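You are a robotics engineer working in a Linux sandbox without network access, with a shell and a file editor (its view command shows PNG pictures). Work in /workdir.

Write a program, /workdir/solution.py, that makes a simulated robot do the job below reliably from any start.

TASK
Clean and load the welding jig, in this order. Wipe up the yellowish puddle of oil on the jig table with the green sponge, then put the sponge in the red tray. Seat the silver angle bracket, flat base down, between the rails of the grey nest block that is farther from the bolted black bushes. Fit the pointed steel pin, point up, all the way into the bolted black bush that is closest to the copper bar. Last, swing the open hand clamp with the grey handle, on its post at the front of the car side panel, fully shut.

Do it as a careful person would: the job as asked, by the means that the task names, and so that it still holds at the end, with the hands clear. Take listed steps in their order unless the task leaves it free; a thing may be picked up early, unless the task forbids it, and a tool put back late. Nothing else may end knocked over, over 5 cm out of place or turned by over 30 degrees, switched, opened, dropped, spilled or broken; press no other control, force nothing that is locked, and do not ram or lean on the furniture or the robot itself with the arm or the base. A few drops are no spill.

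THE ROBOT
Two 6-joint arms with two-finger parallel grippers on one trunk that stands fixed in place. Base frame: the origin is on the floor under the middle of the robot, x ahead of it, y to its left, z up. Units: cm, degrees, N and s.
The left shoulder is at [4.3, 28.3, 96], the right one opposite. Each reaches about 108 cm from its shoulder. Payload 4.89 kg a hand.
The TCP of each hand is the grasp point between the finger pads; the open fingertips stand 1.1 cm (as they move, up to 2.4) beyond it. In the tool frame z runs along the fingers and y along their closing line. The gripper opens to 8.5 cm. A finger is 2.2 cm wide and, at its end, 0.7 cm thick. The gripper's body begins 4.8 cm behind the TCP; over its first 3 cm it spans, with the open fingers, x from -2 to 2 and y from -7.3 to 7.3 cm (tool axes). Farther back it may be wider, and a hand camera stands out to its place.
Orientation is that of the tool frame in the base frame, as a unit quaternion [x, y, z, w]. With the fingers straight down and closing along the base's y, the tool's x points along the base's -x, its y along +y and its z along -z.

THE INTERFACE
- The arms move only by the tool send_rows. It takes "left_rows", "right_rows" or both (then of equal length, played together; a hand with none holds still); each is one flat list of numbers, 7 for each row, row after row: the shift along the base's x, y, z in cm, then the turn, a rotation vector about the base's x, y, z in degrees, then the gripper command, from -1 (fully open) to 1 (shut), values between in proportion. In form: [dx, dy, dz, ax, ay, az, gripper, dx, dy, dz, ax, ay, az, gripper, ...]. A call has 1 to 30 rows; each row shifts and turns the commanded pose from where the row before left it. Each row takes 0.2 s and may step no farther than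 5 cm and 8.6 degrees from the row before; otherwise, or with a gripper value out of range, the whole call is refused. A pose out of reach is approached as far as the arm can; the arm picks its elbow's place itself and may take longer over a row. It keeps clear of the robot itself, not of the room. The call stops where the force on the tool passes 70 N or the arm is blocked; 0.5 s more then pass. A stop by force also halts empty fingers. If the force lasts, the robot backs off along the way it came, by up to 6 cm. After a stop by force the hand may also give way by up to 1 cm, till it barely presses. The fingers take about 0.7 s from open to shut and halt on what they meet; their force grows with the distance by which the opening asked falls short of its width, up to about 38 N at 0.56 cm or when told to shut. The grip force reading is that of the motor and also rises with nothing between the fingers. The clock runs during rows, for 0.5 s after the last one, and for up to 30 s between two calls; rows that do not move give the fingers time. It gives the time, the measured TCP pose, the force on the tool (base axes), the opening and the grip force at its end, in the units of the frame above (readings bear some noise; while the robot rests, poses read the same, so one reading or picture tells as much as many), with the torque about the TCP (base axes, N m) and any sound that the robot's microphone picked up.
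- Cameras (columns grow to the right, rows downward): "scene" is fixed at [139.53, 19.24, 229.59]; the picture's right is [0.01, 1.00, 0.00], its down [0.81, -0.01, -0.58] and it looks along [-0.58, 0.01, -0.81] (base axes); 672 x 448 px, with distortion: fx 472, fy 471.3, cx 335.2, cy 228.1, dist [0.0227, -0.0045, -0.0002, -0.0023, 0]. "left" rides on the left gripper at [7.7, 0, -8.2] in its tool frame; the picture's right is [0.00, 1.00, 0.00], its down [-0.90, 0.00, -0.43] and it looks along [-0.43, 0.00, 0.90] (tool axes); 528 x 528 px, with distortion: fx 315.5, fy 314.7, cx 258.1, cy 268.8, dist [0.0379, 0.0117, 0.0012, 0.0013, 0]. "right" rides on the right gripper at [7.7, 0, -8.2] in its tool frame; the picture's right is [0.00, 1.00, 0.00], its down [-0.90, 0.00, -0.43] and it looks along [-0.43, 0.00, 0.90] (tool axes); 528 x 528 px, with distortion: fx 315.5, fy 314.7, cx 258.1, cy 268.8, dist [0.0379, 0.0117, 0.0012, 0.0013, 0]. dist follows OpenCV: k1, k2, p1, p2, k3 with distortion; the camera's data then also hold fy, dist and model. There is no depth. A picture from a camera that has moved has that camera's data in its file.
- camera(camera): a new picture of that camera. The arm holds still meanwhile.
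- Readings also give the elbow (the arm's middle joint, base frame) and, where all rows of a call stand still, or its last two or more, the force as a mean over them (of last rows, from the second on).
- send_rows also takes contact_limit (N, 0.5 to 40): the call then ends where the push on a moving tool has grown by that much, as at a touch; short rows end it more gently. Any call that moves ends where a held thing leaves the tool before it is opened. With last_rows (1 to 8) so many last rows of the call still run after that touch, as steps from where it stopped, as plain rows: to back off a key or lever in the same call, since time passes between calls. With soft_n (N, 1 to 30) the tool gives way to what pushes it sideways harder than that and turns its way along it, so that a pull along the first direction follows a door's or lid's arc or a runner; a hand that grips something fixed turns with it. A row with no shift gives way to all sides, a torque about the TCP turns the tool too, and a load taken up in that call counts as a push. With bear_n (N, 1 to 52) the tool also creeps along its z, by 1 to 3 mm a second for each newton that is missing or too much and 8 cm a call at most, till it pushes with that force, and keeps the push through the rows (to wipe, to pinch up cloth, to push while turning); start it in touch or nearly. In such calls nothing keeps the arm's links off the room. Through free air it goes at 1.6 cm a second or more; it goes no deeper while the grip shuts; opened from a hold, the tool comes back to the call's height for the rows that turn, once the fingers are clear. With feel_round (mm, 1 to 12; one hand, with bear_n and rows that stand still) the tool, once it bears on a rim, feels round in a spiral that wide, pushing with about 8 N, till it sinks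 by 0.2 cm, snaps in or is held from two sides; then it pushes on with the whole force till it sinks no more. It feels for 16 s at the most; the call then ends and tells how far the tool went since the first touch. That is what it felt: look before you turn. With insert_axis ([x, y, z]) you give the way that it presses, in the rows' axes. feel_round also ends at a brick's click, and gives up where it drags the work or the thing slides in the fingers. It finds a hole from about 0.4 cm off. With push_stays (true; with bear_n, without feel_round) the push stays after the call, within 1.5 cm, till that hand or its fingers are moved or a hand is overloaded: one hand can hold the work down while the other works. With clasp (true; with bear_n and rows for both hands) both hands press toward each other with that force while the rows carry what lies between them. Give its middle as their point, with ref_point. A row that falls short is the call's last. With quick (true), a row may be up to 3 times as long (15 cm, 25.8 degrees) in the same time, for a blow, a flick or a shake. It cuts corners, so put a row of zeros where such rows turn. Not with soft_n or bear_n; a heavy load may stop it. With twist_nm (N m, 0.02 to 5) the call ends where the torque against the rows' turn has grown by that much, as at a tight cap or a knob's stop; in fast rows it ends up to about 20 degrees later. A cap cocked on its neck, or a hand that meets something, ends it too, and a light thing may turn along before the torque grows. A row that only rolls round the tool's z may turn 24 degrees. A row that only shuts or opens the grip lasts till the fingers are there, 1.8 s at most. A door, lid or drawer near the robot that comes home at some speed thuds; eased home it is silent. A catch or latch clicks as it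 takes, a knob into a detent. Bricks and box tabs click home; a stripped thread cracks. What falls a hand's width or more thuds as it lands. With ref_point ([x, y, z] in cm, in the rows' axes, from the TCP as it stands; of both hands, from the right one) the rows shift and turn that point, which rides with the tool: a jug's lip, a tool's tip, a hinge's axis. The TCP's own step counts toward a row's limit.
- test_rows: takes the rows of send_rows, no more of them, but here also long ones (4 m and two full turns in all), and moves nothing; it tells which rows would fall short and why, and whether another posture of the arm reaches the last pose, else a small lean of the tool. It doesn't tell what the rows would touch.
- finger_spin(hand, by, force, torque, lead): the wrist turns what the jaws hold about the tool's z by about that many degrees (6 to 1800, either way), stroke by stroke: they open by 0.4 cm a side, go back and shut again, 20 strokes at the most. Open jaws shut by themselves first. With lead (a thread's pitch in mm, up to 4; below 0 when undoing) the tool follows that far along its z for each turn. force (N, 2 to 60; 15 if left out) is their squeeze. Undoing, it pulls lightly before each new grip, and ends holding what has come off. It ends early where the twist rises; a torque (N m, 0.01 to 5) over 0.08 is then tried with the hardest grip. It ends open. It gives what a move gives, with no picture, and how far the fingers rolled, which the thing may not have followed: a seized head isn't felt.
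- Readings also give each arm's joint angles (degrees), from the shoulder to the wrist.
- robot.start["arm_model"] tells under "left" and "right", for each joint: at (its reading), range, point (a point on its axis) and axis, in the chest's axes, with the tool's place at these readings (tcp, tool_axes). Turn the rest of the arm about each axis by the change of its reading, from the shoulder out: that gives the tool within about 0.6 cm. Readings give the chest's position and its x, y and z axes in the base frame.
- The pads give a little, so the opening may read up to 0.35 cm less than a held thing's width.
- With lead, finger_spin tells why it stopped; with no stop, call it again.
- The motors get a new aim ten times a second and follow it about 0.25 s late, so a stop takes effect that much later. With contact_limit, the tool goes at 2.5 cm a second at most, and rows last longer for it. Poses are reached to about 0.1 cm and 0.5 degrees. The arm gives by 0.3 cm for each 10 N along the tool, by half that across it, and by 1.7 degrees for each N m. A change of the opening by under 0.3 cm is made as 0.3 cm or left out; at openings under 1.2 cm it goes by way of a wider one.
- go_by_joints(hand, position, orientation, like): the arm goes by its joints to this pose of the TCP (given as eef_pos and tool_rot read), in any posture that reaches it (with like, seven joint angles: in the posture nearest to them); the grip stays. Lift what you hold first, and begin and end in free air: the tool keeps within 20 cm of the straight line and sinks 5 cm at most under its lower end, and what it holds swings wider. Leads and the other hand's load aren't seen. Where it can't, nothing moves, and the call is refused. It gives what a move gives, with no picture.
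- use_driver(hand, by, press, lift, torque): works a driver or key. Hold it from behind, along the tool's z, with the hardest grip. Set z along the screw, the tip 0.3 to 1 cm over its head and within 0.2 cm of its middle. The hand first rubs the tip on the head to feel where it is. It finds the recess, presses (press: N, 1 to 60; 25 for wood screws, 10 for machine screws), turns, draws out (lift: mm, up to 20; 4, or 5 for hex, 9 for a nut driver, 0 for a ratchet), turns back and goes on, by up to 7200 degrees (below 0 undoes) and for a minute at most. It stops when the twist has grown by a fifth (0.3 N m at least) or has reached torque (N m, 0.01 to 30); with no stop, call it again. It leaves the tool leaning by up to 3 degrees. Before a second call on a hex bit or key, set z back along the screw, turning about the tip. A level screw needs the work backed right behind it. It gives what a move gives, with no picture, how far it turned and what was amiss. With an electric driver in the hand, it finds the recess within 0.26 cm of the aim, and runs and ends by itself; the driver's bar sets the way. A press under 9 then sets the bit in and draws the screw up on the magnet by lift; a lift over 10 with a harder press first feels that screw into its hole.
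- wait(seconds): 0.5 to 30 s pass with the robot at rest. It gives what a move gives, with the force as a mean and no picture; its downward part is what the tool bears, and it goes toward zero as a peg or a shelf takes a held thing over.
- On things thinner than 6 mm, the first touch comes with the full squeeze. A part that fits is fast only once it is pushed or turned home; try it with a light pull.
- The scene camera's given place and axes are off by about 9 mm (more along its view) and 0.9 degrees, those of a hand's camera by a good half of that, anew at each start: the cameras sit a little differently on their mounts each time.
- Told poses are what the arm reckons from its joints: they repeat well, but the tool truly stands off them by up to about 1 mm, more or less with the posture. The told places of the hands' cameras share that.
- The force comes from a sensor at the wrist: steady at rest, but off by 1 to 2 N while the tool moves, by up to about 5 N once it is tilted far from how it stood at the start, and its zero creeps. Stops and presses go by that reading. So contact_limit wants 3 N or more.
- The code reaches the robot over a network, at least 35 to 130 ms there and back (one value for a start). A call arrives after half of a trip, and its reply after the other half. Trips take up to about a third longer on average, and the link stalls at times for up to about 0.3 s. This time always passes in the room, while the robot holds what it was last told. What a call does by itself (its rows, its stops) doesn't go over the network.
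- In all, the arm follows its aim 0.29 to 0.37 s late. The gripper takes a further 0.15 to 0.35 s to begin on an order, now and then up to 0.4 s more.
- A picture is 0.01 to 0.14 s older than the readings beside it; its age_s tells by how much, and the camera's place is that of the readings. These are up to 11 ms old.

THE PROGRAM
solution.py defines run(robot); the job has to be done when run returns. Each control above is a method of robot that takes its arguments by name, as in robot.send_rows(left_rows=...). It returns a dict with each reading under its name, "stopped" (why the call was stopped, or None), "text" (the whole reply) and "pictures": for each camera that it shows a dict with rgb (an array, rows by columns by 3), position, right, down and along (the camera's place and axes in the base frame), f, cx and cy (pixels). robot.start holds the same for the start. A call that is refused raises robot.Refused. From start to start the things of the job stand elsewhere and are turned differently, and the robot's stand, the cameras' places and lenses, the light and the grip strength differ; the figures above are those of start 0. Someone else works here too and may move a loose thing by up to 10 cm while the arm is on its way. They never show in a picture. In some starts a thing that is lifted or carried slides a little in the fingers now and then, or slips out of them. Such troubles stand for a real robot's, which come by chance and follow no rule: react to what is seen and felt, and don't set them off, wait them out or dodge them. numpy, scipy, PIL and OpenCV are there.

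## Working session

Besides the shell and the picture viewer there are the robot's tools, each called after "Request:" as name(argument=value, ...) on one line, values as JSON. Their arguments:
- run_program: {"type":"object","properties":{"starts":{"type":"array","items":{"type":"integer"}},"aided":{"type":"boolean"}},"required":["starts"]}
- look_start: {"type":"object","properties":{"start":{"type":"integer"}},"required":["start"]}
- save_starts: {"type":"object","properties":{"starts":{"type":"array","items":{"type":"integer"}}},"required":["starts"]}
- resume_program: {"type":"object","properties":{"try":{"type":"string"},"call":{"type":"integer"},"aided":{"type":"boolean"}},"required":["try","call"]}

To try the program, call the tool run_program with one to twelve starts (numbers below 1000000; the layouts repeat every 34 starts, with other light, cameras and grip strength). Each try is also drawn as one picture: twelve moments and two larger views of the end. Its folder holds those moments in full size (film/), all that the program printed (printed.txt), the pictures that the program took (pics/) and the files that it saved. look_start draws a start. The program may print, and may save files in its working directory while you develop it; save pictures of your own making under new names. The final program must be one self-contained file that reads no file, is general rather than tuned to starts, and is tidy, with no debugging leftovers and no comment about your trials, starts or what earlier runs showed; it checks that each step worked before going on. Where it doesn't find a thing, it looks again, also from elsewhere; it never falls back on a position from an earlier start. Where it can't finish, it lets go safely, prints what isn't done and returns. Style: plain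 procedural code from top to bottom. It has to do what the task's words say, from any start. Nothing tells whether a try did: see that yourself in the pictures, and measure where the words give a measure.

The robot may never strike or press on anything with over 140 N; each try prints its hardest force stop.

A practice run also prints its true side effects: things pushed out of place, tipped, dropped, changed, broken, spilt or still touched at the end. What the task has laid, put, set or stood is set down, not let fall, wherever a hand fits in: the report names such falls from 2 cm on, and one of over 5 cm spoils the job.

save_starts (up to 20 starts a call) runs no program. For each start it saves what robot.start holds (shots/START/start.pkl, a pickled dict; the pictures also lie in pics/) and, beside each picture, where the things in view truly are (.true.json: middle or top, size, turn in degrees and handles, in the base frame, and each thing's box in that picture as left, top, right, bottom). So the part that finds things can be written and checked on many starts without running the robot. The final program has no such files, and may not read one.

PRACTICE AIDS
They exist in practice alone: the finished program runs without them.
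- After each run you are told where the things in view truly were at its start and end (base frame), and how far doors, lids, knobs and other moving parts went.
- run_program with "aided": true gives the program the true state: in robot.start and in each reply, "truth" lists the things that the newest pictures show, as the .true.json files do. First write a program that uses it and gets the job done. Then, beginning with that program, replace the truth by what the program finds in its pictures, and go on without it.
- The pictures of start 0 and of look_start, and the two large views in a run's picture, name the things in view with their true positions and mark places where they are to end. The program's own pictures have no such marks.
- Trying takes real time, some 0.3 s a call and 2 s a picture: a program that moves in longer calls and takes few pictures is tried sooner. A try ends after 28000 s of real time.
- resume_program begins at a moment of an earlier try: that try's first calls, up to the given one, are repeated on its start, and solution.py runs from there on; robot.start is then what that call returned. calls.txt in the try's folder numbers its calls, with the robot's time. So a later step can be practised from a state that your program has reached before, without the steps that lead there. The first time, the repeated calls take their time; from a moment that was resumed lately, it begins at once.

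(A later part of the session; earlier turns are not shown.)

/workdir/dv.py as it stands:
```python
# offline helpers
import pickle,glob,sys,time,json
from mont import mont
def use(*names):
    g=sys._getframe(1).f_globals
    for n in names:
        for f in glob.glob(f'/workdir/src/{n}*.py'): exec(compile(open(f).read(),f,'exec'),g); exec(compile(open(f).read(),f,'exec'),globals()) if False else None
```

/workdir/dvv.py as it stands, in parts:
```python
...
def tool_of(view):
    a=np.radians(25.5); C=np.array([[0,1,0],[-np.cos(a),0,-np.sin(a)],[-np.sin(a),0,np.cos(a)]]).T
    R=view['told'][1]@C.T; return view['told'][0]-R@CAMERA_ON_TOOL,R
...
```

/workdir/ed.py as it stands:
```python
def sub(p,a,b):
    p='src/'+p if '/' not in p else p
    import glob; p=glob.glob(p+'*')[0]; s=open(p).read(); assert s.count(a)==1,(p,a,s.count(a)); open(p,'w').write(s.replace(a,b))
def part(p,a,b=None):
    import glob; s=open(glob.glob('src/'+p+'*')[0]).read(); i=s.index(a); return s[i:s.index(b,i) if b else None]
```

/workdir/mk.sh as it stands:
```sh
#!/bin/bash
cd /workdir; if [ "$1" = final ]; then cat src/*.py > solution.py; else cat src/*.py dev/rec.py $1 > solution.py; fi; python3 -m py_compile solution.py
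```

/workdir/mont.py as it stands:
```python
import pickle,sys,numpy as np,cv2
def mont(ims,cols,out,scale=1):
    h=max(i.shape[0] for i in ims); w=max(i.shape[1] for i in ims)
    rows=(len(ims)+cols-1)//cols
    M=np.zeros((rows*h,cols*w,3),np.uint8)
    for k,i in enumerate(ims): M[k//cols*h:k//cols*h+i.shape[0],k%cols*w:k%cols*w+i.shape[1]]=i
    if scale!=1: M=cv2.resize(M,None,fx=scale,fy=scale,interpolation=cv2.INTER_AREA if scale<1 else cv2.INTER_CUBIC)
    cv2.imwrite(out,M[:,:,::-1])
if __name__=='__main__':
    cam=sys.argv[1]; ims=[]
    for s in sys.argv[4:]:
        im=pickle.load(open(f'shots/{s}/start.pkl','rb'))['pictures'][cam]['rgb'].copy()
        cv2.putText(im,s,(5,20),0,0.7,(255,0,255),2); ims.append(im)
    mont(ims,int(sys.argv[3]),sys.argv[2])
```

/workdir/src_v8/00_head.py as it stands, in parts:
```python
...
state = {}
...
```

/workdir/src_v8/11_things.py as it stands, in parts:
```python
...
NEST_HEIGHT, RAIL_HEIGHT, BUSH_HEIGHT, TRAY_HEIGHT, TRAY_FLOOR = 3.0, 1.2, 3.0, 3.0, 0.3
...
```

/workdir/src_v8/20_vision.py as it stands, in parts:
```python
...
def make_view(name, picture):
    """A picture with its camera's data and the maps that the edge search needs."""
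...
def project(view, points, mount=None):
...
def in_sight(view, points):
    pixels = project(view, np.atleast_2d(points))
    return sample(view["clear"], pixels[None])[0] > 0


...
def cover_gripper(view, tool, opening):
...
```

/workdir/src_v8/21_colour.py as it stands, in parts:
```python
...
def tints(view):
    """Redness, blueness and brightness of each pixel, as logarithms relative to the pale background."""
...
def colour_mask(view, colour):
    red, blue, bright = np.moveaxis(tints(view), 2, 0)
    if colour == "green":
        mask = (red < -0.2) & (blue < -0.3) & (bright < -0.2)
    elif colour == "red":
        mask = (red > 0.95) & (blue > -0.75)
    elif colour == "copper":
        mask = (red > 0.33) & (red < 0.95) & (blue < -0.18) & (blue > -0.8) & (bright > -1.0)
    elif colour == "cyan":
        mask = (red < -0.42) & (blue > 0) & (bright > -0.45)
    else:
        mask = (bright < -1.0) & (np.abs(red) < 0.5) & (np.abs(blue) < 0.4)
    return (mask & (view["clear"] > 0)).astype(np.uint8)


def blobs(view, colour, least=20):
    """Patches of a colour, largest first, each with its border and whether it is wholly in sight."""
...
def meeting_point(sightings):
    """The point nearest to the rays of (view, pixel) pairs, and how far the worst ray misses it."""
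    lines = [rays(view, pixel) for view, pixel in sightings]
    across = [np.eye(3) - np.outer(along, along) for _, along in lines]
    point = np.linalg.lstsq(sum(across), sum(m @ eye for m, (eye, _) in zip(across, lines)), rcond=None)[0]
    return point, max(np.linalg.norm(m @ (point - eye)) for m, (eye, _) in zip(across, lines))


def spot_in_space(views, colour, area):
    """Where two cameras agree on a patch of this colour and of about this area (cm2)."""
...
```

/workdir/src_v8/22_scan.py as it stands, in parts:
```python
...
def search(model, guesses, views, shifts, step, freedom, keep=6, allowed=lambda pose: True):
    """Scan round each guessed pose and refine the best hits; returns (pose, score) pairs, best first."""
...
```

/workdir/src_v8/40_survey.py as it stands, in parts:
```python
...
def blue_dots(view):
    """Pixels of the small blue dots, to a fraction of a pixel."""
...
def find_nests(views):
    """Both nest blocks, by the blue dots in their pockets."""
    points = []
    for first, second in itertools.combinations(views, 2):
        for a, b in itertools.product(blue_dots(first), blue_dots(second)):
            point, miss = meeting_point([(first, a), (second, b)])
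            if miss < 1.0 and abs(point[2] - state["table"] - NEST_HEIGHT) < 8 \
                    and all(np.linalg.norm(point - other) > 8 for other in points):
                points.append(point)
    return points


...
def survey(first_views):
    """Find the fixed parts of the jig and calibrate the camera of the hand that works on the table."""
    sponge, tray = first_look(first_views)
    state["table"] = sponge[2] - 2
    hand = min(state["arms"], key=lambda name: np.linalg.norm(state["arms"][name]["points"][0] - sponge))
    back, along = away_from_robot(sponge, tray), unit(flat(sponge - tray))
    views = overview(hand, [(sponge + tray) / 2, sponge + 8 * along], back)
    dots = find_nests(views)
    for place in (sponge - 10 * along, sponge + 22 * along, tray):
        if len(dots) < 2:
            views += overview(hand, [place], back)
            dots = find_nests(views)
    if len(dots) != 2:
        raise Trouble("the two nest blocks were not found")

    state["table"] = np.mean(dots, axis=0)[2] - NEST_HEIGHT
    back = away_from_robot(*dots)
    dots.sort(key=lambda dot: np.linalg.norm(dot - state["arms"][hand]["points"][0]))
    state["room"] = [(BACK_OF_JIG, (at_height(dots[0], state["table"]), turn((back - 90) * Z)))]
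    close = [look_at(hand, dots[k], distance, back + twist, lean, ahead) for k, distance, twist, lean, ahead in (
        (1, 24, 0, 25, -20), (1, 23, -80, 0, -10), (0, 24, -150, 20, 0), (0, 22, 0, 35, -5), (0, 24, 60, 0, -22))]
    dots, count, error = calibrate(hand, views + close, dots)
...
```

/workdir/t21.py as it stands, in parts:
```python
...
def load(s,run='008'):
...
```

View /workdir/v/a.png

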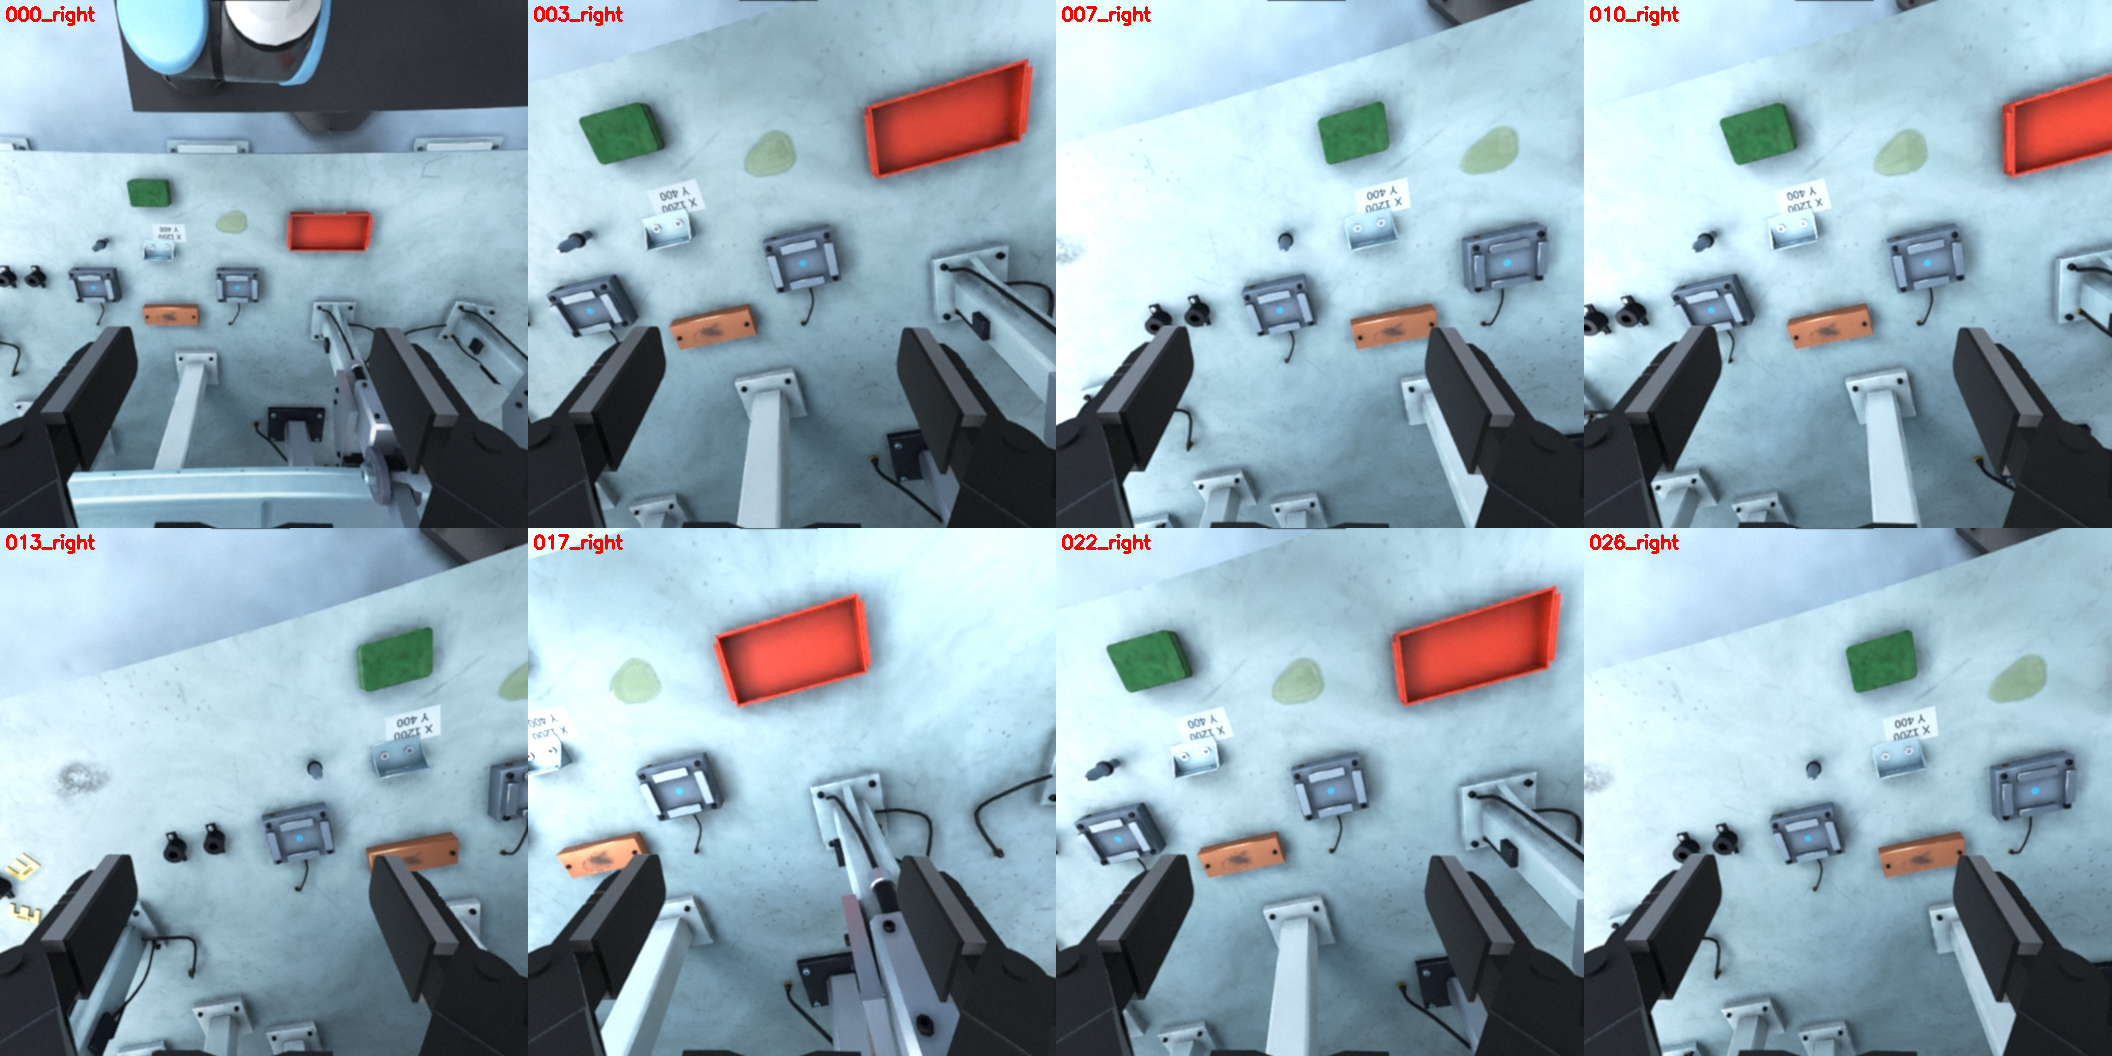

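```bash
cd /workdir && cat > t80.py <<'E'
from dv import *
use('00','10','11','2','30','40'); exec(open('dvv.py').read())
def picview(f):
    j=json.load(open(f[:-4]+'.json')); name=f[:-4].split('_')[-1]
    v=make_view(name,dict(j,rgb=cv2.imread(f)[:,:,::-1]))
    if name!='scene': cover_gripper(v,tool_of(v),8.53)
    return v
if __name__=='__main__':
  for f in sorted(glob.glob('runs/045_start6830/pics/*right.png'))[:6]:
    v=picview(f); T=tints(v); print(f[-13:],[d.round(1) for d in blue_dots(v)])
    for P in ([60,-36,74.05],[60,-76,74.05]):
        if in_sight(v,np.array(P))[0]:
            u=project(v,np.array(P)).round().astype(int); w=T[max(u[1]-10,0):u[1]+10,max(u[0]-10,0):u[0]+10].reshape(-1,3); c=v['rgb'][max(u[1]-10,0):u[1]+10,max(u[0]-10,0):u[0]+10].reshape(-1,3); k=w[:,0].argmin()
            print('   ',u,w[k],c[k],np.median(w,0),np.median(c,0),(w[:,0]<-.42).sum())
E
python3 t80.py
```

```text
000_right.png []
    [236 287] [-0.45  0.15 -0.11] [ 84 179 227] [-0.01  0.1  -0.39] [104. 128. 153.] 2
    [ 91 288] [-0.44  0.13 -0.06] [ 90 190 233] [-0.01  0.09 -0.4 ] [102. 126. 150.] 1
003_right.png [array([274.3, 262.8]), array([ 61.7, 310.6])]
    [274 263] [-0.79  0.16 -0.02] [ 62 190 241] [-0.01  0.1  -0.34] [107. 136. 163.] 27
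    [ 61 311] [-0.64  0.13  0.01] [ 77 199 246] [-0.    0.1  -0.31] [111. 140. 166.] 17
007_right.png [array([450.7, 262.1]), array([223.3, 309.6])]
    [448 262] [-0.94  0.11 -0.11] [ 60 215 254] [-0.04  0.12 -0.46] [114.5 147.5 177. ] 36
    [223 310] [-0.77  0.13 -0.13] [ 71 211 253] [-0.04  0.11 -0.46] [116. 148. 176.] 22
010_right.png [array([343.2, 262.4]), array([126.9, 309.6])]
    [342 263] [-0.83  0.11 -0.05] [ 69 217 255] [-0.02  0.11 -0.4 ] [117. 148. 178.] 29
    [126 311] [-0.71  0.12 -0.07] [ 76 212 255] [-0.02  0.1  -0.39] [117. 149. 177.] 20
013_right.png [array([299.1, 309.7])]
    [298 310] [-0.83  0.18 -0.17] [ 57 186 241] [-0.04  0.11 -0.51] [100. 128. 154.] 26
017_right.png [array([150.8, 262.8])]
    [150 264] [-0.71  0.01  0.01] [ 89 240 255] [-0.    0.1  -0.31] [137. 170. 201.] 22
```

```bash
cd /workdir && cat > t81.py <<'E'
from t80 import *
d='runs/045_start6830/pics/'
V=[picview(d+f'000_{c}.png') for c in('scene','right','left')]
for col,area in(('green',62),('red',210)):
    print(col,spot_in_space(V,col,area))
    for v in V: print('  ',v['name'],v['told'][0],[(round(b['area']),b['middle'].round(),b['whole']) for b in blobs(v,col)[:4]])
W=[picview(f) for f in sorted(glob.glob(d+'*right.png'))[1:3]]
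for a,b in itertools.product(blue_dots(W[0]),blue_dots(W[1])): print(meeting_point([(W[0],a),(W[1],b)]))
cv2.imwrite('v/a.png',np.hstack([cv2.resize(v['rgb'][:,:,::-1],(v['rgb'].shape[1]*528//v['rgb'].shape[0],528)) for v in V]))
E
python3 t81.py
```

```text
green [ 32.69 -54.09  81.32]
   scene [ 40.54  42.82 206.8 ] [(520, array([434., 215.]), np.True_)]
   right [ 17.22 -29.67 151.58] [(897, array([149., 193.]), np.True_)]
   left [ 43.62  28.21 131.13] []
red [ 43.05 -12.38  77.43]
   scene [ 40.54  42.82 206.8 ] [(2274, array([371., 352.]), np.True_)]
   right [ 17.22 -29.67 151.58] [(2666, array([329., 232.]), np.True_)]
   left [ 43.62  28.21 131.13] [(680, array([ 64., 121.]), np.False_)]
(array([ 59.78, -35.83,  74.47]), np.float64(0.0012099625244421874))
(array([-10.59, -33.25, 209.63]), np.float64(10.141795932211503))
(array([ 45.15, -50.38, 102.53]), np.float64(1.8193204300056451))
(array([ 59.97, -75.9 ,  73.92]), np.float64(0.022408092641175464))
```

View /workdir/v/a.png

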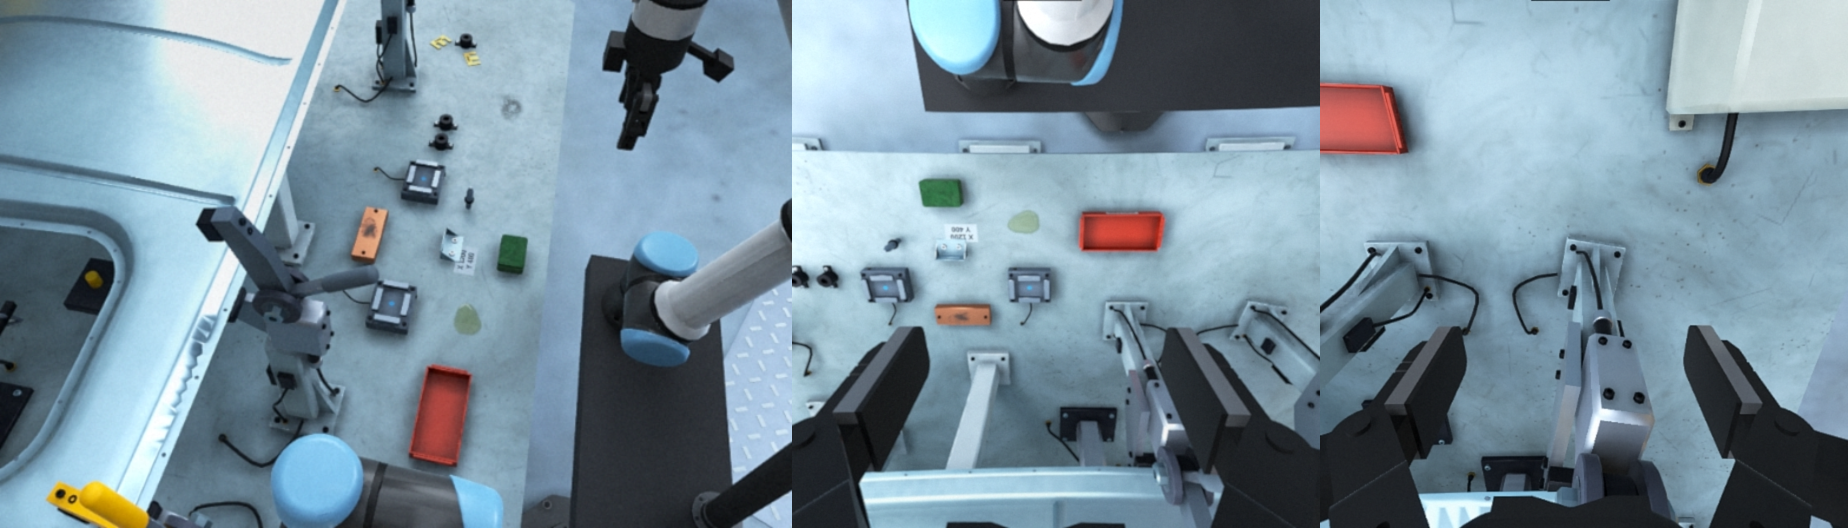

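```bash
cd /workdir && ls shots | wc -l; cat > t82.py <<'E'
from t80 import *
import os,re
seen=set(); R=[]
for d in sorted(glob.glob('runs/*_start*/pics')):
    s=int(re.search(r'start(\d+)',d)[1])
    if s in seen or not os.path.exists(d+'/000_scene.png') or not os.path.exists(d+'/000_left.png') or not os.path.exists(d+'/000_right.png'): continue
    V=[picview(d+f'/000_{c}.png') for c in('scene','right','left')]
    if V[1]['told'][0][2]<110: continue
    seen.add(s); a,b=spot_in_space(V,'green',62),spot_in_space(V,'red',210)
    R.append((s,s%34,np.nan if a is None else a[2]-73,np.nan if b is None else b[2]-73))
R=np.array(R); print(len(R)); print(R[np.argsort(-np.nan_to_num(np.abs(R[:,2:]).max(1),nan=99))][:25]); print(np.nanstd(R[:,2:],0),np.nanmean(R[:,2:],0))
E
python3 t82.py
```

```text
41
95
[[6830.     30.      8.32    4.43]
 [ 168.     32.     -6.73   -7.72]
 [  62.     28.     -7.     -3.18]
 [1048.     28.     -3.88   -6.96]
 [  21.     21.     -1.96   -5.68]
 [2056.     16.     -3.09   -5.63]
 [ 134.     32.     -5.61   -3.21]
 [  29.     29.      0.68   -5.6 ]
 [  15.     15.     -2.94   -5.5 ]
 [3427.     27.     -2.72   -5.33]
 [2068.     28.      5.09    2.68]
 [6832.     32.     -1.62    4.91]
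 [  35.      1.      0.22   -4.46]
 [2069.     29.     -0.68   -4.42]
 [  34.      0.      0.55   -4.35]
 [  92.     24.      0.48   -4.34]
 [6826.     26.      4.07   -3.04]
 [3430.     30.     -1.76   -4.07]
 [3415.     15.     -3.24   -3.95]
 [ 164.     28.     -2.54   -3.91]
 [  32.     32.      0.27   -3.89]
 [3441.      7.     -2.52    3.83]
 [3466.     32.     -3.65   -3.8 ]
 [  33.     33.     -3.31   -3.57]
 [6800.      0.     -0.72   -3.44]]
[2.27 2.55] [-0.15 -1.16]
```

```bash
cd /workdir && python3 - <<'E'
from ed import *
sub('40','''    """Both nest blocks, by the blue dots in their pockets."""
    points = []
    for first, second in itertools.combinations(views, 2):
        for a, b in itertools.product(blue_dots(first), blue_dots(second)):
            point, miss = meeting_point([(first, a), (second, b)])
            if miss < 1.0 and abs(point[2] - state["table"] - NEST_HEIGHT) < 8 \\
                    and all(np.linalg.norm(point - other) > 8 for other in points):
                points.append(point)
    return points
''','''    """The blue dots in the pockets of both nest blocks, at one height and near that of the table; or None."""
    dots, found, pairs = [[(view, dot) for dot in blue_dots(view)] for view in views], [], []
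    for first, second in itertools.combinations(dots, 2):
        found += [(point, miss) for point, miss in map(meeting_point, itertools.product(first, second)) if miss < 1.0]
    for (a, miss_a), (b, miss_b) in itertools.combinations(found, 2):
        step, off_table = abs(a[2] - b[2]), abs((a[2] + b[2]) / 2 - NEST_HEIGHT - state["table"])
        if np.linalg.norm(a - b) > 15 and step < 3 and off_table < 18:
            pairs.append((miss_a + miss_b + step + 0.2 * off_table, [a, b]))
    return min(pairs, key=lambda pair: pair[0])[1] if pairs else None
''')
sub('40','''    state["table"] = sponge[2] - 2
''','''    state["table"] = (sponge[2] + tray[2]) / 2 - 2
''')
sub('40','''        if len(dots) < 2:
            views +=''','''        if dots is None:
            views +=''')
sub('40','''    if len(dots) != 2:
        raise''','''    if dots is None:
        raise''')
E
cat > t83.py <<'E'
from t80 import *
import os,re
seen=set(); R=[]
for d in sorted(glob.glob('runs/*_start*/pics'))[::-1]:
    s=int(re.search(r'start(\d+)',d)[1]); fs=sorted(glob.glob(d+'/*right.png'))
    if s in seen or len(fs)<8 or int(d[5:8])<14: continue
    W=[picview(f) for f in fs[1:3]]
    if W[0]['told'][0][2]<100: continue
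    seen.add(s); out=[]
    for t in (58,71,84):
        state['table']=t; r=find_nests(W); out.append((np.nan,)*3 if r is None else (np.linalg.norm(r[0]-r[1])-40,r[0][2]-74,r[1][2]-74))
    R.append((s,*np.ravel(out),*[len(blue_dots(w)) for w in W]))
R=np.array(R); print(len(R)); print(R[np.argsort(-np.nan_to_num(np.abs(R[:,1:10]).max(1),nan=99))][:14])
E
python3 t83.py
```

```text
85
[[6832.   nan   nan   nan   nan   nan   nan   nan   nan   nan    1.    2.]
 [6824.   nan   nan   nan   nan   nan   nan   nan   nan   nan    1.    2.]
 [3466.   nan   nan   nan   nan   nan   nan   nan   nan   nan    1.    1.]
 [3436.   nan   nan   nan   nan   nan   nan   nan   nan   nan    1.    2.]
 [3441.   nan   nan   nan   nan   nan   nan   nan   nan   nan    1.    2.]
 [3415.   nan   nan   nan   nan   nan   nan   nan   nan   nan    1.    1.]
 [  15.   nan   nan   nan   nan   nan   nan   nan   nan   nan    1.    1.]
 [3427.   nan   nan   nan   nan   nan   nan   nan   nan   nan    1.    2.]
 [ 134.   nan   nan   nan   nan   nan   nan   nan   nan   nan    1.    1.]
 [2072.   nan   nan   nan   nan   nan   nan   nan   nan   nan    2.    1.]
 [ 168.   nan   nan   nan   nan   nan   nan   nan   nan   nan    1.    1.]
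 [2056.   nan   nan   nan   nan   nan   nan   nan   nan   nan    1.    2.]
 [1048.   nan   nan   nan   nan   nan   nan   nan   nan   nan    1.    1.]
 [1035.   nan   nan   nan   nan   nan   nan   nan   nan   nan    2.    1.]]
```

```bash
cd /workdir && cat > t83.py <<'E'
from t80 import *
import os,re
seen=set(); R=[]; M=[]
for d in sorted(glob.glob('runs/*_start*/pics'))[::-1]:
    s=int(re.search(r'start(\d+)',d)[1]); fs=sorted(glob.glob(d+'/*right.png'))
    if s in seen or len(fs)<8 or int(d[5:8])<14: continue
    W=[picview(f) for f in fs[1:6]]
    if W[0]['told'][0][2]<100: continue
    W=list(itertools.takewhile(lambda w:w['told'][0][2]>104,W))
    seen.add(s); out=[]
    for t in (58,71,84):
        state['table']=t
        for n in range(2,len(W)+1):
            r=find_nests(W[:n])
            if r is not None: break
        out.append((np.nan,)*3 if r is None else (np.linalg.norm(r[0]-r[1])-40,r[0][2]-74,r[1][2]-74))
    R.append((s,*np.ravel(out),n))
    for w in W:
        for P in r or []:
            u=project(w,P).round().astype(int)
            if 8<u.min() and u.max()<520 and w['clear'][u[1]-8:u[1]+8,u[0]-8:u[0]+8].all():
                T=tints(w)[u[1]-6:u[1]+7,u[0]-6:u[0]+7].reshape(-1,3); k=T[:,0].argmin()
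                M.append((s,any(np.linalg.norm(q-u)<8 for q in blue_dots(w)),*T[k],(T[:,0]<-.42).sum()))
R=np.array(R); print(len(R)); print(R[np.argsort(-np.nan_to_num(np.abs(R[:,1:10]).max(1),nan=99))][:6]); print(np.bincount(R[:,-1].astype(int)))
M=np.array(M); print(len(M),'missed'); print(M[M[:,1]==0]); print(np.percentile(M[:,2:],[0,1,5,50,95,99,100],axis=0))
E
python3 t83.py
```

```text
85
[[  34.       nan     nan     nan     nan     nan     nan     nan     nan     nan    2.  ]
 [ 164.      0.12   -0.93   -1.62    0.12   -0.93   -1.62    0.12   -0.93   -1.62    2.  ]
 [3415.      0.06    1.54    0.82    0.06    1.54    0.82    0.06    1.54    0.82    3.  ]
 [2070.      0.08    1.51    1.52    0.08    1.51    1.52    0.08    1.51    1.52    2.  ]
 [2041.      0.1     1.45    0.92    0.1     1.45    0.92    0.1     1.45    0.92    2.  ]
 [ 130.      0.11   -1.35   -0.94    0.11   -1.35   -0.94    0.11   -1.35   -0.94    2.  ]]
[ 0  0 67  8 10]
343 missed
[]
[[-1.19 -0.02 -0.17 17.  ]
 [-1.16  0.02 -0.15 22.  ]
 [-1.12  0.07 -0.12 27.  ]
 [-0.94  0.17 -0.04 39.  ]
 [-0.77  0.23  0.05 56.  ]
 [-0.71  0.24  0.07 61.74]
 [-0.64  0.25  0.11 68.  ]]
```

```bash
cd /workdir && python3 - <<'E'
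from ed import *
sub('21','''(red < -0.42) & (blue > 0) & (bright > -0.45)''','''(red < -0.42) & (blue > -0.12) & (bright > -0.45)''')
E
python3 t83.py | tail -12; cat > marg.py <<'E'
import re,glob,sys,numpy as np
P={'spot clamp':r'spot clamp .* (\S+)$','clamp':r'\] clamp \[.* (\S+)$','clamp after':r'clamp after \S+ (\S+)$','clamp elev':r'clamp after (\S+)','seated':r'seated (\S+)','fitted':r'fitted (\S+)','bush':r'\] bush (\d\S+)','nest':r'\] nest (\S+)','tray before':r'tray before .* (\S+)$','calib err':r'calibration .* (\S+)$','calib n':r'calibration .* (\S+) \S+$',
'loc sponge':r'locate sponge .* (\S+)$','loc bracket':r'locate bracket .* (\S+)$','loc pin':r'locate pin .* (\S+)$','oil seen':r'\] oil .* (\S+)$'}
D={k:[] for k in P}
for r in sys.argv[1:]:
  for f in glob.glob(f'runs/{r}_start*/out.txt'):
    t=open(f).read()
    for k,p in P.items():
        m=re.findall(p,t,re.M)
        if m: D[k].append((float(m[0] if k.startswith('loc') else m[-1]),f.split('/')[1]))
for k,v in D.items():
    v.sort(); 
    if v: print(k,len(v),[x[0] for x in v[:6]],'med',v[len(v)//2][0],'max',v[-1][0],v[0][1])
E
python3 marg.py 03? 04?
```

```text
 [ 130.      0.11   -1.35   -0.94    0.11   -1.35   -0.94    0.11   -1.35   -0.94    2.  ]
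 [2064.      0.02   -1.34   -1.21    0.02   -1.34   -1.21    0.02   -1.34   -1.21    2.  ]]
[ 0  0 67  8 10]
347 missed
[]
[[-1.19 -0.05 -0.17 17.  ]
 [-1.16  0.   -0.15 22.  ]
 [-1.12  0.07 -0.12 27.  ]
 [-0.94  0.17 -0.04 38.  ]
 [-0.77  0.23  0.05 56.  ]
 [-0.71  0.24  0.07 61.62]
 [-0.64  0.25  0.11 68.  ]]
spot clamp 51 [0.47, 0.47, 0.48, 0.51, 0.51, 0.52] med 0.57 max 0.65 042_start3463
clamp 27 [0.57, 0.59, 0.6, 0.6, 0.61, 0.61] med 0.63 max 0.67 036_start151
clamp after 27 [0.57, 0.57, 0.58, 0.58, 0.58, 0.58] med 0.62 max 0.67 038_start3424
clamp elev 27 [108.8, 108.84, 108.92, 108.95, 109.01, 109.07] med 109.18 max 109.54 038_start3424
seated 42 [0.63, 0.64, 0.65, 0.65, 0.66, 0.66] med 0.71 max 0.77 036_start169
fitted 30 [0.09, 0.61, 0.66, 0.66, 0.66, 0.67] med 0.71 max 0.75 036_start169
bush 30 [0.52, 0.56, 0.57, 0.57, 0.59, 0.59] med 0.62 max 0.74 044_start28
nest 43 [0.48, 0.49, 0.51, 0.51, 0.52, 0.53] med 0.59 max 0.68 044_start29
tray before 42 [0.28, 0.42, 0.45, 0.47, 0.47, 0.51] med 0.57 max 0.67 036_start139
calib err 51 [0.01, 0.01, 0.01, 0.01, 0.01, 0.01] med 0.01 max 0.03 035_start136
calib n 51 [9.0, 9.0, 9.0, 9.0, 9.0, 9.0] med 9.0 max 10.0 035_start136
loc sponge 51 [0.6, 0.63, 0.64, 0.65, 0.68, 0.69] med 0.79 max 0.87 036_start160
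loc bracket 43 [0.56, 0.57, 0.57, 0.57, 0.58, 0.59] med 0.61 max 0.67 036_start151
loc pin 33 [0.57, 0.57, 0.57, 0.58, 0.59, 0.62] med 0.65 max 0.72 031_start103
oil seen 37 [0.86, 0.88, 0.89, 0.99, 0.99, 0.99] med 1.0 max 1.0 038_start3462
```

```bash
cd /workdir && ./mk.sh && wc -l solution.py
```

```text
2021 solution.py
```

Request:
run_program(starts=[6830,10228,10230,10232,10233,10215,10221,10224,10229,10216,10217,10202])

```text
start 6830: the program ran to its end; ended at 225 s after 159 calls; force stops 0; side effects: none; picture: runs/046_start6830/film.png
truly, at the start (base frame, cm): scouring sponge middle [34.0, -57.0, 72.6]; shim tray middle [44.0, -12.0, 72.5], turned -90.0 degrees; gusset bracket middle [49.0, -57.0, 72.8], turned -90.0 degrees; left bracket nest top [60.0, -36.0, 74.0], turned -90.0 degrees; locating pin middle [47.0, -71.0, 75.0], turned -90.0 degrees; left pin bush top [58.0, -92.0, 71.0], turned -90.0 degrees; front middle hand clamp middle [71.0, -8.0, 125.0], turned to 75.0 degrees (shut 0.0, open 75.0); front left hand clamp middle [78.4, 29.7, 119.4], turned to -0.0 degrees (shut 0.0, open 75.0)
truly, at the end (base frame, cm): scouring sponge middle [44.0, -11.9, 73.0]; shim tray middle [44.0, -12.0, 72.5], turned -90.0 degrees; gusset bracket middle [60.0, -36.0, 75.8], turned -90.0 degrees; left bracket nest top [60.0, -36.0, 74.0], turned -90.0 degrees; locating pin middle [58.1, -92.0, 75.0], turned -90.0 degrees; left pin bush top [58.0, -92.0, 71.0], turned -90.0 degrees; front middle hand clamp middle [78.3, -8.0, 119.5], turned to -0.0 degrees (shut 0.0, open 75.0); front left hand clamp middle [78.4, 29.7, 119.4], turned to -0.0 degrees (shut 0.0, open 75.0)
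truly, parts that move: front middle hand clamp turns from 0 (shut) to 75 (open) degrees: 75 at the start, -0 to 75 on the way, -0 at the end; front left hand clamp turns from 0 (shut) to 75 (open) degrees: -0 at the start, -0 to -0 on the way, -0 at the end
The job is done.
ok cpu 22 MB 241

start 10228: the program ran to its end; ended at 222 s after 160 calls; force stops 0; side effects: none; picture: runs/046_start10228/film.png
truly, at the start (base frame, cm): scouring sponge middle [34.0, -57.0, 72.6]; shim tray middle [44.0, -12.0, 72.5], turned -90.0 degrees; gusset bracket middle [49.0, -57.0, 72.8], turned -90.0 degrees; left bracket nest top [60.0, -36.0, 74.0], turned -90.0 degrees; locating pin middle [47.0, -71.0, 75.0], turned -90.0 degrees; left pin bush top [58.0, -92.0, 71.0], turned -90.0 degrees; front middle hand clamp middle [71.0, -8.0, 125.0], turned to 75.0 degrees (shut 0.0, open 75.0); front left hand clamp middle [78.4, 29.7, 119.4], turned to -0.0 degrees (shut 0.0, open 75.0)
truly, at the end (base frame, cm): scouring sponge middle [43.9, -11.8, 73.0]; shim tray middle [44.0, -12.0, 72.5], turned -90.0 degrees; gusset bracket middle [60.0, -36.0, 75.8], turned -90.0 degrees; left bracket nest top [60.0, -36.0, 74.0], turned -90.0 degrees; locating pin middle [58.0, -91.9, 75.0], turned -90.0 degrees; left pin bush top [58.0, -92.0, 71.0], turned -90.0 degrees; front middle hand clamp middle [78.3, -8.0, 119.5], turned to -0.0 degrees (shut 0.0, open 75.0); front left hand clamp middle [78.4, 29.7, 119.4], turned to -0.0 degrees (shut 0.0, open 75.0)
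truly, parts that move: front middle hand clamp turns from 0 (shut) to 75 (open) degrees: 75 at the start, -0 to 75 on the way, -0 at the end; front left hand clamp turns from 0 (shut) to 75 (open) degrees: -0 at the start, -0 to -0 on the way, -0 at the end
The job is done.
ok cpu 15 MB 252

start 10230: the program ran to its end; ended at 274 s after 207 calls; force stops 0; side effects: none; picture: runs/046_start10230/film.png
truly, at the start (base frame, cm): scouring sponge middle [34.0, -57.0, 72.6]; shim tray middle [44.0, -12.0, 72.5], turned -90.0 degrees; gusset bracket middle [49.0, -57.0, 72.8], turned -90.0 degrees; left bracket nest top [60.0, -36.0, 74.0], turned -90.0 degrees; locating pin middle [47.0, -71.0, 75.0], turned -90.0 degrees; left pin bush top [58.0, -92.0, 71.0], turned -90.0 degrees; front middle hand clamp middle [71.0, -8.0, 125.0], turned to 75.0 degrees (shut 0.0, open 75.0); front left hand clamp middle [78.4, 29.7, 119.4], turned to -0.0 degrees (shut 0.0, open 75.0)
truly, at the end (base frame, cm): scouring sponge middle [44.0, -11.9, 73.0]; shim tray middle [44.0, -12.0, 72.5], turned -90.0 degrees; gusset bracket middle [60.0, -36.0, 75.8], turned -90.0 degrees; left bracket nest top [60.0, -36.0, 74.0], turned -90.0 degrees; locating pin middle [58.0, -92.0, 75.0], turned 19.0 degrees; left pin bush top [58.0, -92.0, 71.0], turned -90.0 degrees; front middle hand clamp middle [78.3, -8.0, 119.5], turned to -0.0 degrees (shut 0.0, open 75.0); front left hand clamp middle [78.4, 29.7, 119.4], turned to -0.0 degrees (shut 0.0, open 75.0)
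truly, parts that move: front middle hand clamp turns from 0 (shut) to 75 (open) degrees: 75 at the start, -0 to 75 on the way, -0 at the end; front left hand clamp turns from 0 (shut) to 75 (open) degrees: -0 at the start, -0 to -0 on the way, -0 at the end
The job is done.
ok cpu 25 MB 241

start 10232: the program ran to its end; ended at 246 s after 171 calls; force stops 0; side effects: none; picture: runs/046_start10232/film.png
truly, at the start (base frame, cm): scouring sponge middle [64.4, -9.2, 72.6]; shim tray middle [39.6, 29.7, 72.5], turned -45.0 degrees; gusset bracket middle [75.0, 1.4, 72.8], turned -45.0 degrees; left bracket nest top [67.9, 24.1, 74.0], turned -45.0 degrees; locating pin middle [83.4, -9.9, 75.0], turned -45.0 degrees; left pin bush top [106.1, -16.9, 71.0], turned -45.0 degrees; front middle hand clamp middle [55.8, 51.6, 125.0], turned to 75.0 degrees (shut 0.0, open 75.0)
truly, at the end (base frame, cm): scouring sponge middle [39.7, 29.8, 73.0]; shim tray middle [39.6, 29.7, 72.5], turned -45.0 degrees; gusset bracket middle [67.9, 24.1, 75.8], turned -45.0 degrees; left bracket nest top [67.9, 24.1, 74.0], turned -45.0 degrees; locating pin middle [106.1, -16.9, 75.0], turned 14.0 degrees; left pin bush top [106.1, -16.9, 71.0], turned -45.0 degrees; front middle hand clamp middle [61.0, 56.8, 119.5], turned to -0.0 degrees (shut 0.0, open 75.0)
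truly, parts that move: front middle hand clamp turns from 0 (shut) to 75 (open) degrees: 75 at the start, -0 to 75 on the way, -0 at the end; front left hand clamp turns from 0 (shut) to 75 (open) degrees: -0 at the start, -0 to -0 on the way, -0 at the end
The job is done.
ok cpu 27 MB 261

start 10233: the program ran to its end; ended at 253 s after 163 calls; force stops 0; side effects: none; picture: runs/046_start10233/film.png
truly, at the start (base frame, cm): scouring sponge middle [64.4, -9.2, 72.6]; shim tray middle [39.6, 29.7, 72.5], turned -45.0 degrees; gusset bracket middle [75.0, 1.4, 72.8], turned -45.0 degrees; left bracket nest top [67.9, 24.1, 74.0], turned -45.0 degrees; locating pin middle [83.4, -9.9, 75.0], turned -45.0 degrees; left pin bush top [106.1, -16.9, 71.0], turned -45.0 degrees; front middle hand clamp middle [55.8, 51.6, 125.0], turned to 75.0 degrees (shut 0.0, open 75.0)
truly, at the end (base frame, cm): scouring sponge middle [39.8, 29.9, 73.0]; shim tray middle [39.6, 29.7, 72.5], turned -45.0 degrees; gusset bracket middle [67.9, 24.1, 75.8], turned -45.0 degrees; left bracket nest top [67.9, 24.1, 74.0], turned -45.0 degrees; locating pin middle [106.1, -16.9, 75.0], turned 14.0 degrees; left pin bush top [106.1, -16.9, 71.0], turned -45.0 degrees; front middle hand clamp middle [61.0, 56.8, 119.5], turned to -0.0 degrees (shut 0.0, open 75.0)
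truly, parts that move: front middle hand clamp turns from 0 (shut) to 75 (open) degrees: 75 at the start, -0 to 75 on the way, -0 at the end; front left hand clamp turns from 0 (shut) to 75 (open) degrees: -0 at the start, -0 to -0 on the way, -0 at the end
The job is done.
ok cpu 31 MB 243

start 10215: the program ran to its end; ended at 378 s after 265 calls; force stops 0; side effects: none; picture: runs/046_start10215/film.png
truly, at the start (base frame, cm): scouring sponge middle [57.3, -9.2, 72.6]; shim tray middle [32.5, 29.7, 72.5], turned -45.0 degrees; gusset bracket middle [67.9, 1.4, 72.8], turned -45.0 degrees; left bracket nest top [60.8, 24.0, 74.0], turned -45.0 degrees; locating pin middle [76.4, -9.9, 75.0], turned -45.0 degrees; left pin bush top [99.0, -17.0, 71.0], turned -45.0 degrees; front middle hand clamp middle [48.8, 51.6, 125.0], turned to 75.0 degrees (shut 0.0, open 75.0)
truly, at the end (base frame, cm): scouring sponge middle [32.6, 29.6, 73.0]; shim tray middle [32.5, 29.7, 72.5], turned -45.0 degrees; gusset bracket middle [60.9, 24.0, 75.8], turned -45.0 degrees; left bracket nest top [60.8, 24.0, 74.0], turned -45.0 degrees; locating pin middle [99.0, -16.9, 75.0], turned -152.0 degrees; left pin bush top [99.0, -17.0, 71.0], turned -45.0 degrees; front middle hand clamp middle [53.9, 56.7, 119.5], turned to -0.0 degrees (shut 0.0, open 75.0)
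truly, parts that move: front middle hand clamp turns from 0 (shut) to 75 (open) degrees: 75 at the start, -0 to 75 on the way, -0 at the end; front left hand clamp turns from 0 (shut) to 75 (open) degrees: -0 at the start, -0 to -0 on the way, -0 at the end
The job is done.
ok cpu 57 MB 244

start 10221: the program ran to its end; ended at 227 s after 160 calls; force stops 0; side effects: none; picture: runs/046_start10221/film.png
truly, at the start (base frame, cm): scouring sponge middle [57.3, -9.2, 72.6]; shim tray middle [32.5, 29.7, 72.5], turned -45.0 degrees; gusset bracket middle [67.9, 1.4, 72.8], turned -45.0 degrees; left bracket nest top [60.8, 24.0, 74.0], turned -45.0 degrees; locating pin middle [76.4, -9.9, 75.0], turned -45.0 degrees; left pin bush top [99.0, -17.0, 71.0], turned -45.0 degrees; front middle hand clamp middle [48.8, 51.6, 125.0], turned to 75.0 degrees (shut 0.0, open 75.0)
truly, at the end (base frame, cm): scouring sponge middle [32.6, 29.6, 73.0]; shim tray middle [32.5, 29.7, 72.5], turned -45.0 degrees; gusset bracket middle [60.9, 24.1, 75.8], turned -45.0 degrees; left bracket nest top [60.8, 24.0, 74.0], turned -45.0 degrees; locating pin middle [99.0, -16.9, 75.0], turned -45.0 degrees; left pin bush top [99.0, -17.0, 71.0], turned -45.0 degrees; front middle hand clamp middle [53.9, 56.7, 119.5], turned to -0.0 degrees (shut 0.0, open 75.0)
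truly, parts that move: front middle hand clamp turns from 0 (shut) to 75 (open) degrees: 75 at the start, -0 to 75 on the way, -0 at the end; front left hand clamp turns from 0 (shut) to 75 (open) degrees: -0 at the start, -0 to -0 on the way, -0 at the end
The job is done.
ok cpu 14 MB 243

start 10224: the program ran to its end; ended at 222 s after 164 calls; force stops 0; side effects: none; picture: runs/046_start10224/film.png
truly, at the start (base frame, cm): scouring sponge middle [57.3, -2.1, 72.6]; shim tray middle [32.5, 36.8, 72.5], turned -45.0 degrees; gusset bracket middle [67.9, 8.5, 72.8], turned -45.0 degrees; left bracket nest top [60.8, 31.1, 74.0], turned -45.0 degrees; locating pin middle [76.4, -2.8, 75.0], turned -45.0 degrees; left pin bush top [99.0, -9.9, 71.0], turned -45.0 degrees; front middle hand clamp middle [48.8, 58.7, 125.0], turned to 75.0 degrees (shut 0.0, open 75.0)
truly, at the end (base frame, cm): scouring sponge middle [32.7, 36.8, 73.0]; shim tray middle [32.5, 36.8, 72.5], turned -45.0 degrees; gusset bracket middle [60.8, 31.1, 75.8], turned -45.0 degrees; left bracket nest top [60.8, 31.1, 74.0], turned -45.0 degrees; locating pin middle [99.0, -9.9, 75.0], turned -45.0 degrees; left pin bush top [99.0, -9.9, 71.0], turned -45.0 degrees; front middle hand clamp middle [53.9, 63.8, 119.5], turned to -0.0 degrees (shut 0.0, open 75.0)
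truly, parts that move: front middle hand clamp turns from 0 (shut) to 75 (open) degrees: 75 at the start, -0 to 75 on the way, -0 at the end; front left hand clamp turns from 0 (shut) to 75 (open) degrees: -0 at the start, -0 to -0 on the way, -0 at the end
The job is done.
ok cpu 15 MB 241

start 10229: the program ran to its end; ended at 229 s after 172 calls; force stops 0; side effects: none; picture: runs/046_start10229/film.png
truly, at the start (base frame, cm): scouring sponge middle [60.8, -5.7, 72.6]; shim tray middle [36.1, 33.2, 72.5], turned -45.0 degrees; gusset bracket middle [71.4, 4.9, 72.8], turned -45.0 degrees; left bracket nest top [64.3, 27.6, 74.0], turned -45.0 degrees; locating pin middle [79.9, -6.4, 75.0], turned -45.0 degrees; left pin bush top [102.5, -13.4, 71.0], turned -45.0 degrees; front middle hand clamp middle [52.3, 55.1, 125.0], turned to 75.0 degrees (shut 0.0, open 75.0)
truly, at the end (base frame, cm): scouring sponge middle [36.2, 33.3, 73.0]; shim tray middle [36.1, 33.2, 72.5], turned -45.0 degrees; gusset bracket middle [64.4, 27.5, 75.8], turned -44.0 degrees; left bracket nest top [64.3, 27.6, 74.0], turned -45.0 degrees; locating pin middle [102.6, -13.5, 75.0], turned -76.0 degrees; left pin bush top [102.5, -13.4, 71.0], turned -45.0 degrees; front middle hand clamp middle [57.5, 60.3, 119.5], turned to -0.0 degrees (shut 0.0, open 75.0)
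truly, parts that move: front middle hand clamp turns from 0 (shut) to 75 (open) degrees: 75 at the start, -0 to 75 on the way, -0 at the end; front left hand clamp turns from 0 (shut) to 75 (open) degrees: -0 at the start, -0 to -0 on the way, -0 at the end
The job is done.
ok cpu 14 MB 266

start 10216: the program ran to its end; ended at 293 s after 231 calls; force stops 0; side effects: none; picture: runs/046_start10216/film.png
truly, at the start (base frame, cm): scouring sponge middle [53.7, -5.7, 72.6]; shim tray middle [29.0, 33.2, 72.5], turned -45.0 degrees; gusset bracket middle [64.3, 4.9, 72.8], turned -45.0 degrees; left bracket nest top [57.3, 27.6, 74.0], turned -45.0 degrees; locating pin middle [72.8, -6.4, 75.0], turned -45.0 degrees; left pin bush top [95.5, -13.4, 71.0], turned -45.0 degrees; front middle hand clamp middle [45.2, 55.1, 125.0], turned to 75.0 degrees (shut 0.0, open 75.0)
truly, at the end (base frame, cm): scouring sponge middle [29.1, 33.3, 73.0]; shim tray middle [29.0, 33.2, 72.5], turned -45.0 degrees; gusset bracket middle [57.3, 27.6, 75.8], turned -45.0 degrees; left bracket nest top [57.3, 27.6, 74.0], turned -45.0 degrees; locating pin middle [95.4, -13.4, 75.0], turned -45.0 degrees; left pin bush top [95.5, -13.4, 71.0], turned -45.0 degrees; front middle hand clamp middle [50.4, 60.3, 119.5], turned to -0.0 degrees (shut 0.0, open 75.0)
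truly, parts that move: front middle hand clamp turns from 0 (shut) to 75 (open) degrees: 75 at the start, -0 to 75 on the way, -0 at the end; front left hand clamp turns from 0 (shut) to 75 (open) degrees: -0 at the start, -0 to -0 on the way, -0 at the end
The job is done.
ok cpu 27 MB 255

start 10217: the program ran to its end; ended at 228 s after 163 calls; force stops 0; side effects: none; picture: runs/046_start10217/film.png
truly, at the start (base frame, cm): scouring sponge middle [53.7, -5.7, 72.6]; shim tray middle [29.0, 33.2, 72.5], turned -45.0 degrees; gusset bracket middle [64.3, 4.9, 72.8], turned -45.0 degrees; left bracket nest top [57.3, 27.6, 74.0], turned -45.0 degrees; locating pin middle [72.8, -6.4, 75.0], turned -45.0 degrees; left pin bush top [95.5, -13.4, 71.0], turned -45.0 degrees; front middle hand clamp middle [45.2, 55.1, 125.0], turned to 75.0 degrees (shut 0.0, open 75.0)
truly, at the end (base frame, cm): scouring sponge middle [29.4, 33.2, 73.0]; shim tray middle [29.0, 33.2, 72.5], turned -45.0 degrees; gusset bracket middle [57.3, 27.6, 75.8], turned -45.0 degrees; left bracket nest top [57.3, 27.6, 74.0], turned -45.0 degrees; locating pin middle [95.5, -13.4, 75.0], turned -45.0 degrees; left pin bush top [95.5, -13.4, 71.0], turned -45.0 degrees; front middle hand clamp middle [50.4, 60.3, 119.5], turned to -0.0 degrees (shut 0.0, open 75.0)
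truly, parts that move: front middle hand clamp turns from 0 (shut) to 75 (open) degrees: 75 at the start, -0 to 75 on the way, -0 at the end; front left hand clamp turns from 0 (shut) to 75 (open) degrees: -0 at the start, -0 to -0 on the way, -0 at the end
The job is done.
ok cpu 14 MB 241

start 10202: the program ran to its end; ended at 242 s after 174 calls; force stops 0; side effects: none; picture: runs/046_start10202/film.png
truly, at the start (base frame, cm): scouring sponge middle [53.7, -12.7, 72.6]; shim tray middle [29.0, 26.2, 72.5], turned -45.0 degrees; gusset bracket middle [64.3, -2.1, 72.8], turned -45.0 degrees; left bracket nest top [57.3, 20.5, 74.0], turned -45.0 degrees; locating pin middle [72.8, -13.4, 75.0], turned -45.0 degrees; left pin bush top [95.5, -20.5, 71.0], turned -45.0 degrees; front middle hand clamp middle [45.2, 48.1, 125.0], turned to 75.0 degrees (shut 0.0, open 75.0)
truly, at the end (base frame, cm): scouring sponge middle [29.2, 26.3, 73.0]; shim tray middle [29.0, 26.2, 72.5], turned -45.0 degrees; gusset bracket middle [57.3, 20.5, 75.8], turned -45.0 degrees; left bracket nest top [57.3, 20.5, 74.0], turned -45.0 degrees; locating pin middle [95.5, -20.5, 75.0], turned -45.0 degrees; left pin bush top [95.5, -20.5, 71.0], turned -45.0 degrees; front middle hand clamp middle [50.4, 53.2, 119.5], turned to -0.0 degrees (shut 0.0, open 75.0)
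truly, parts that move: front middle hand clamp turns from 0 (shut) to 75 (open) degrees: 75 at the start, -0 to 75 on the way, -0 at the end; front left hand clamp turns from 0 (shut) to 75 (open) degrees: -0 at the start, -0 to -0 on the way, -0 at the end
The job is done.
ok cpu 14 MB 263
```

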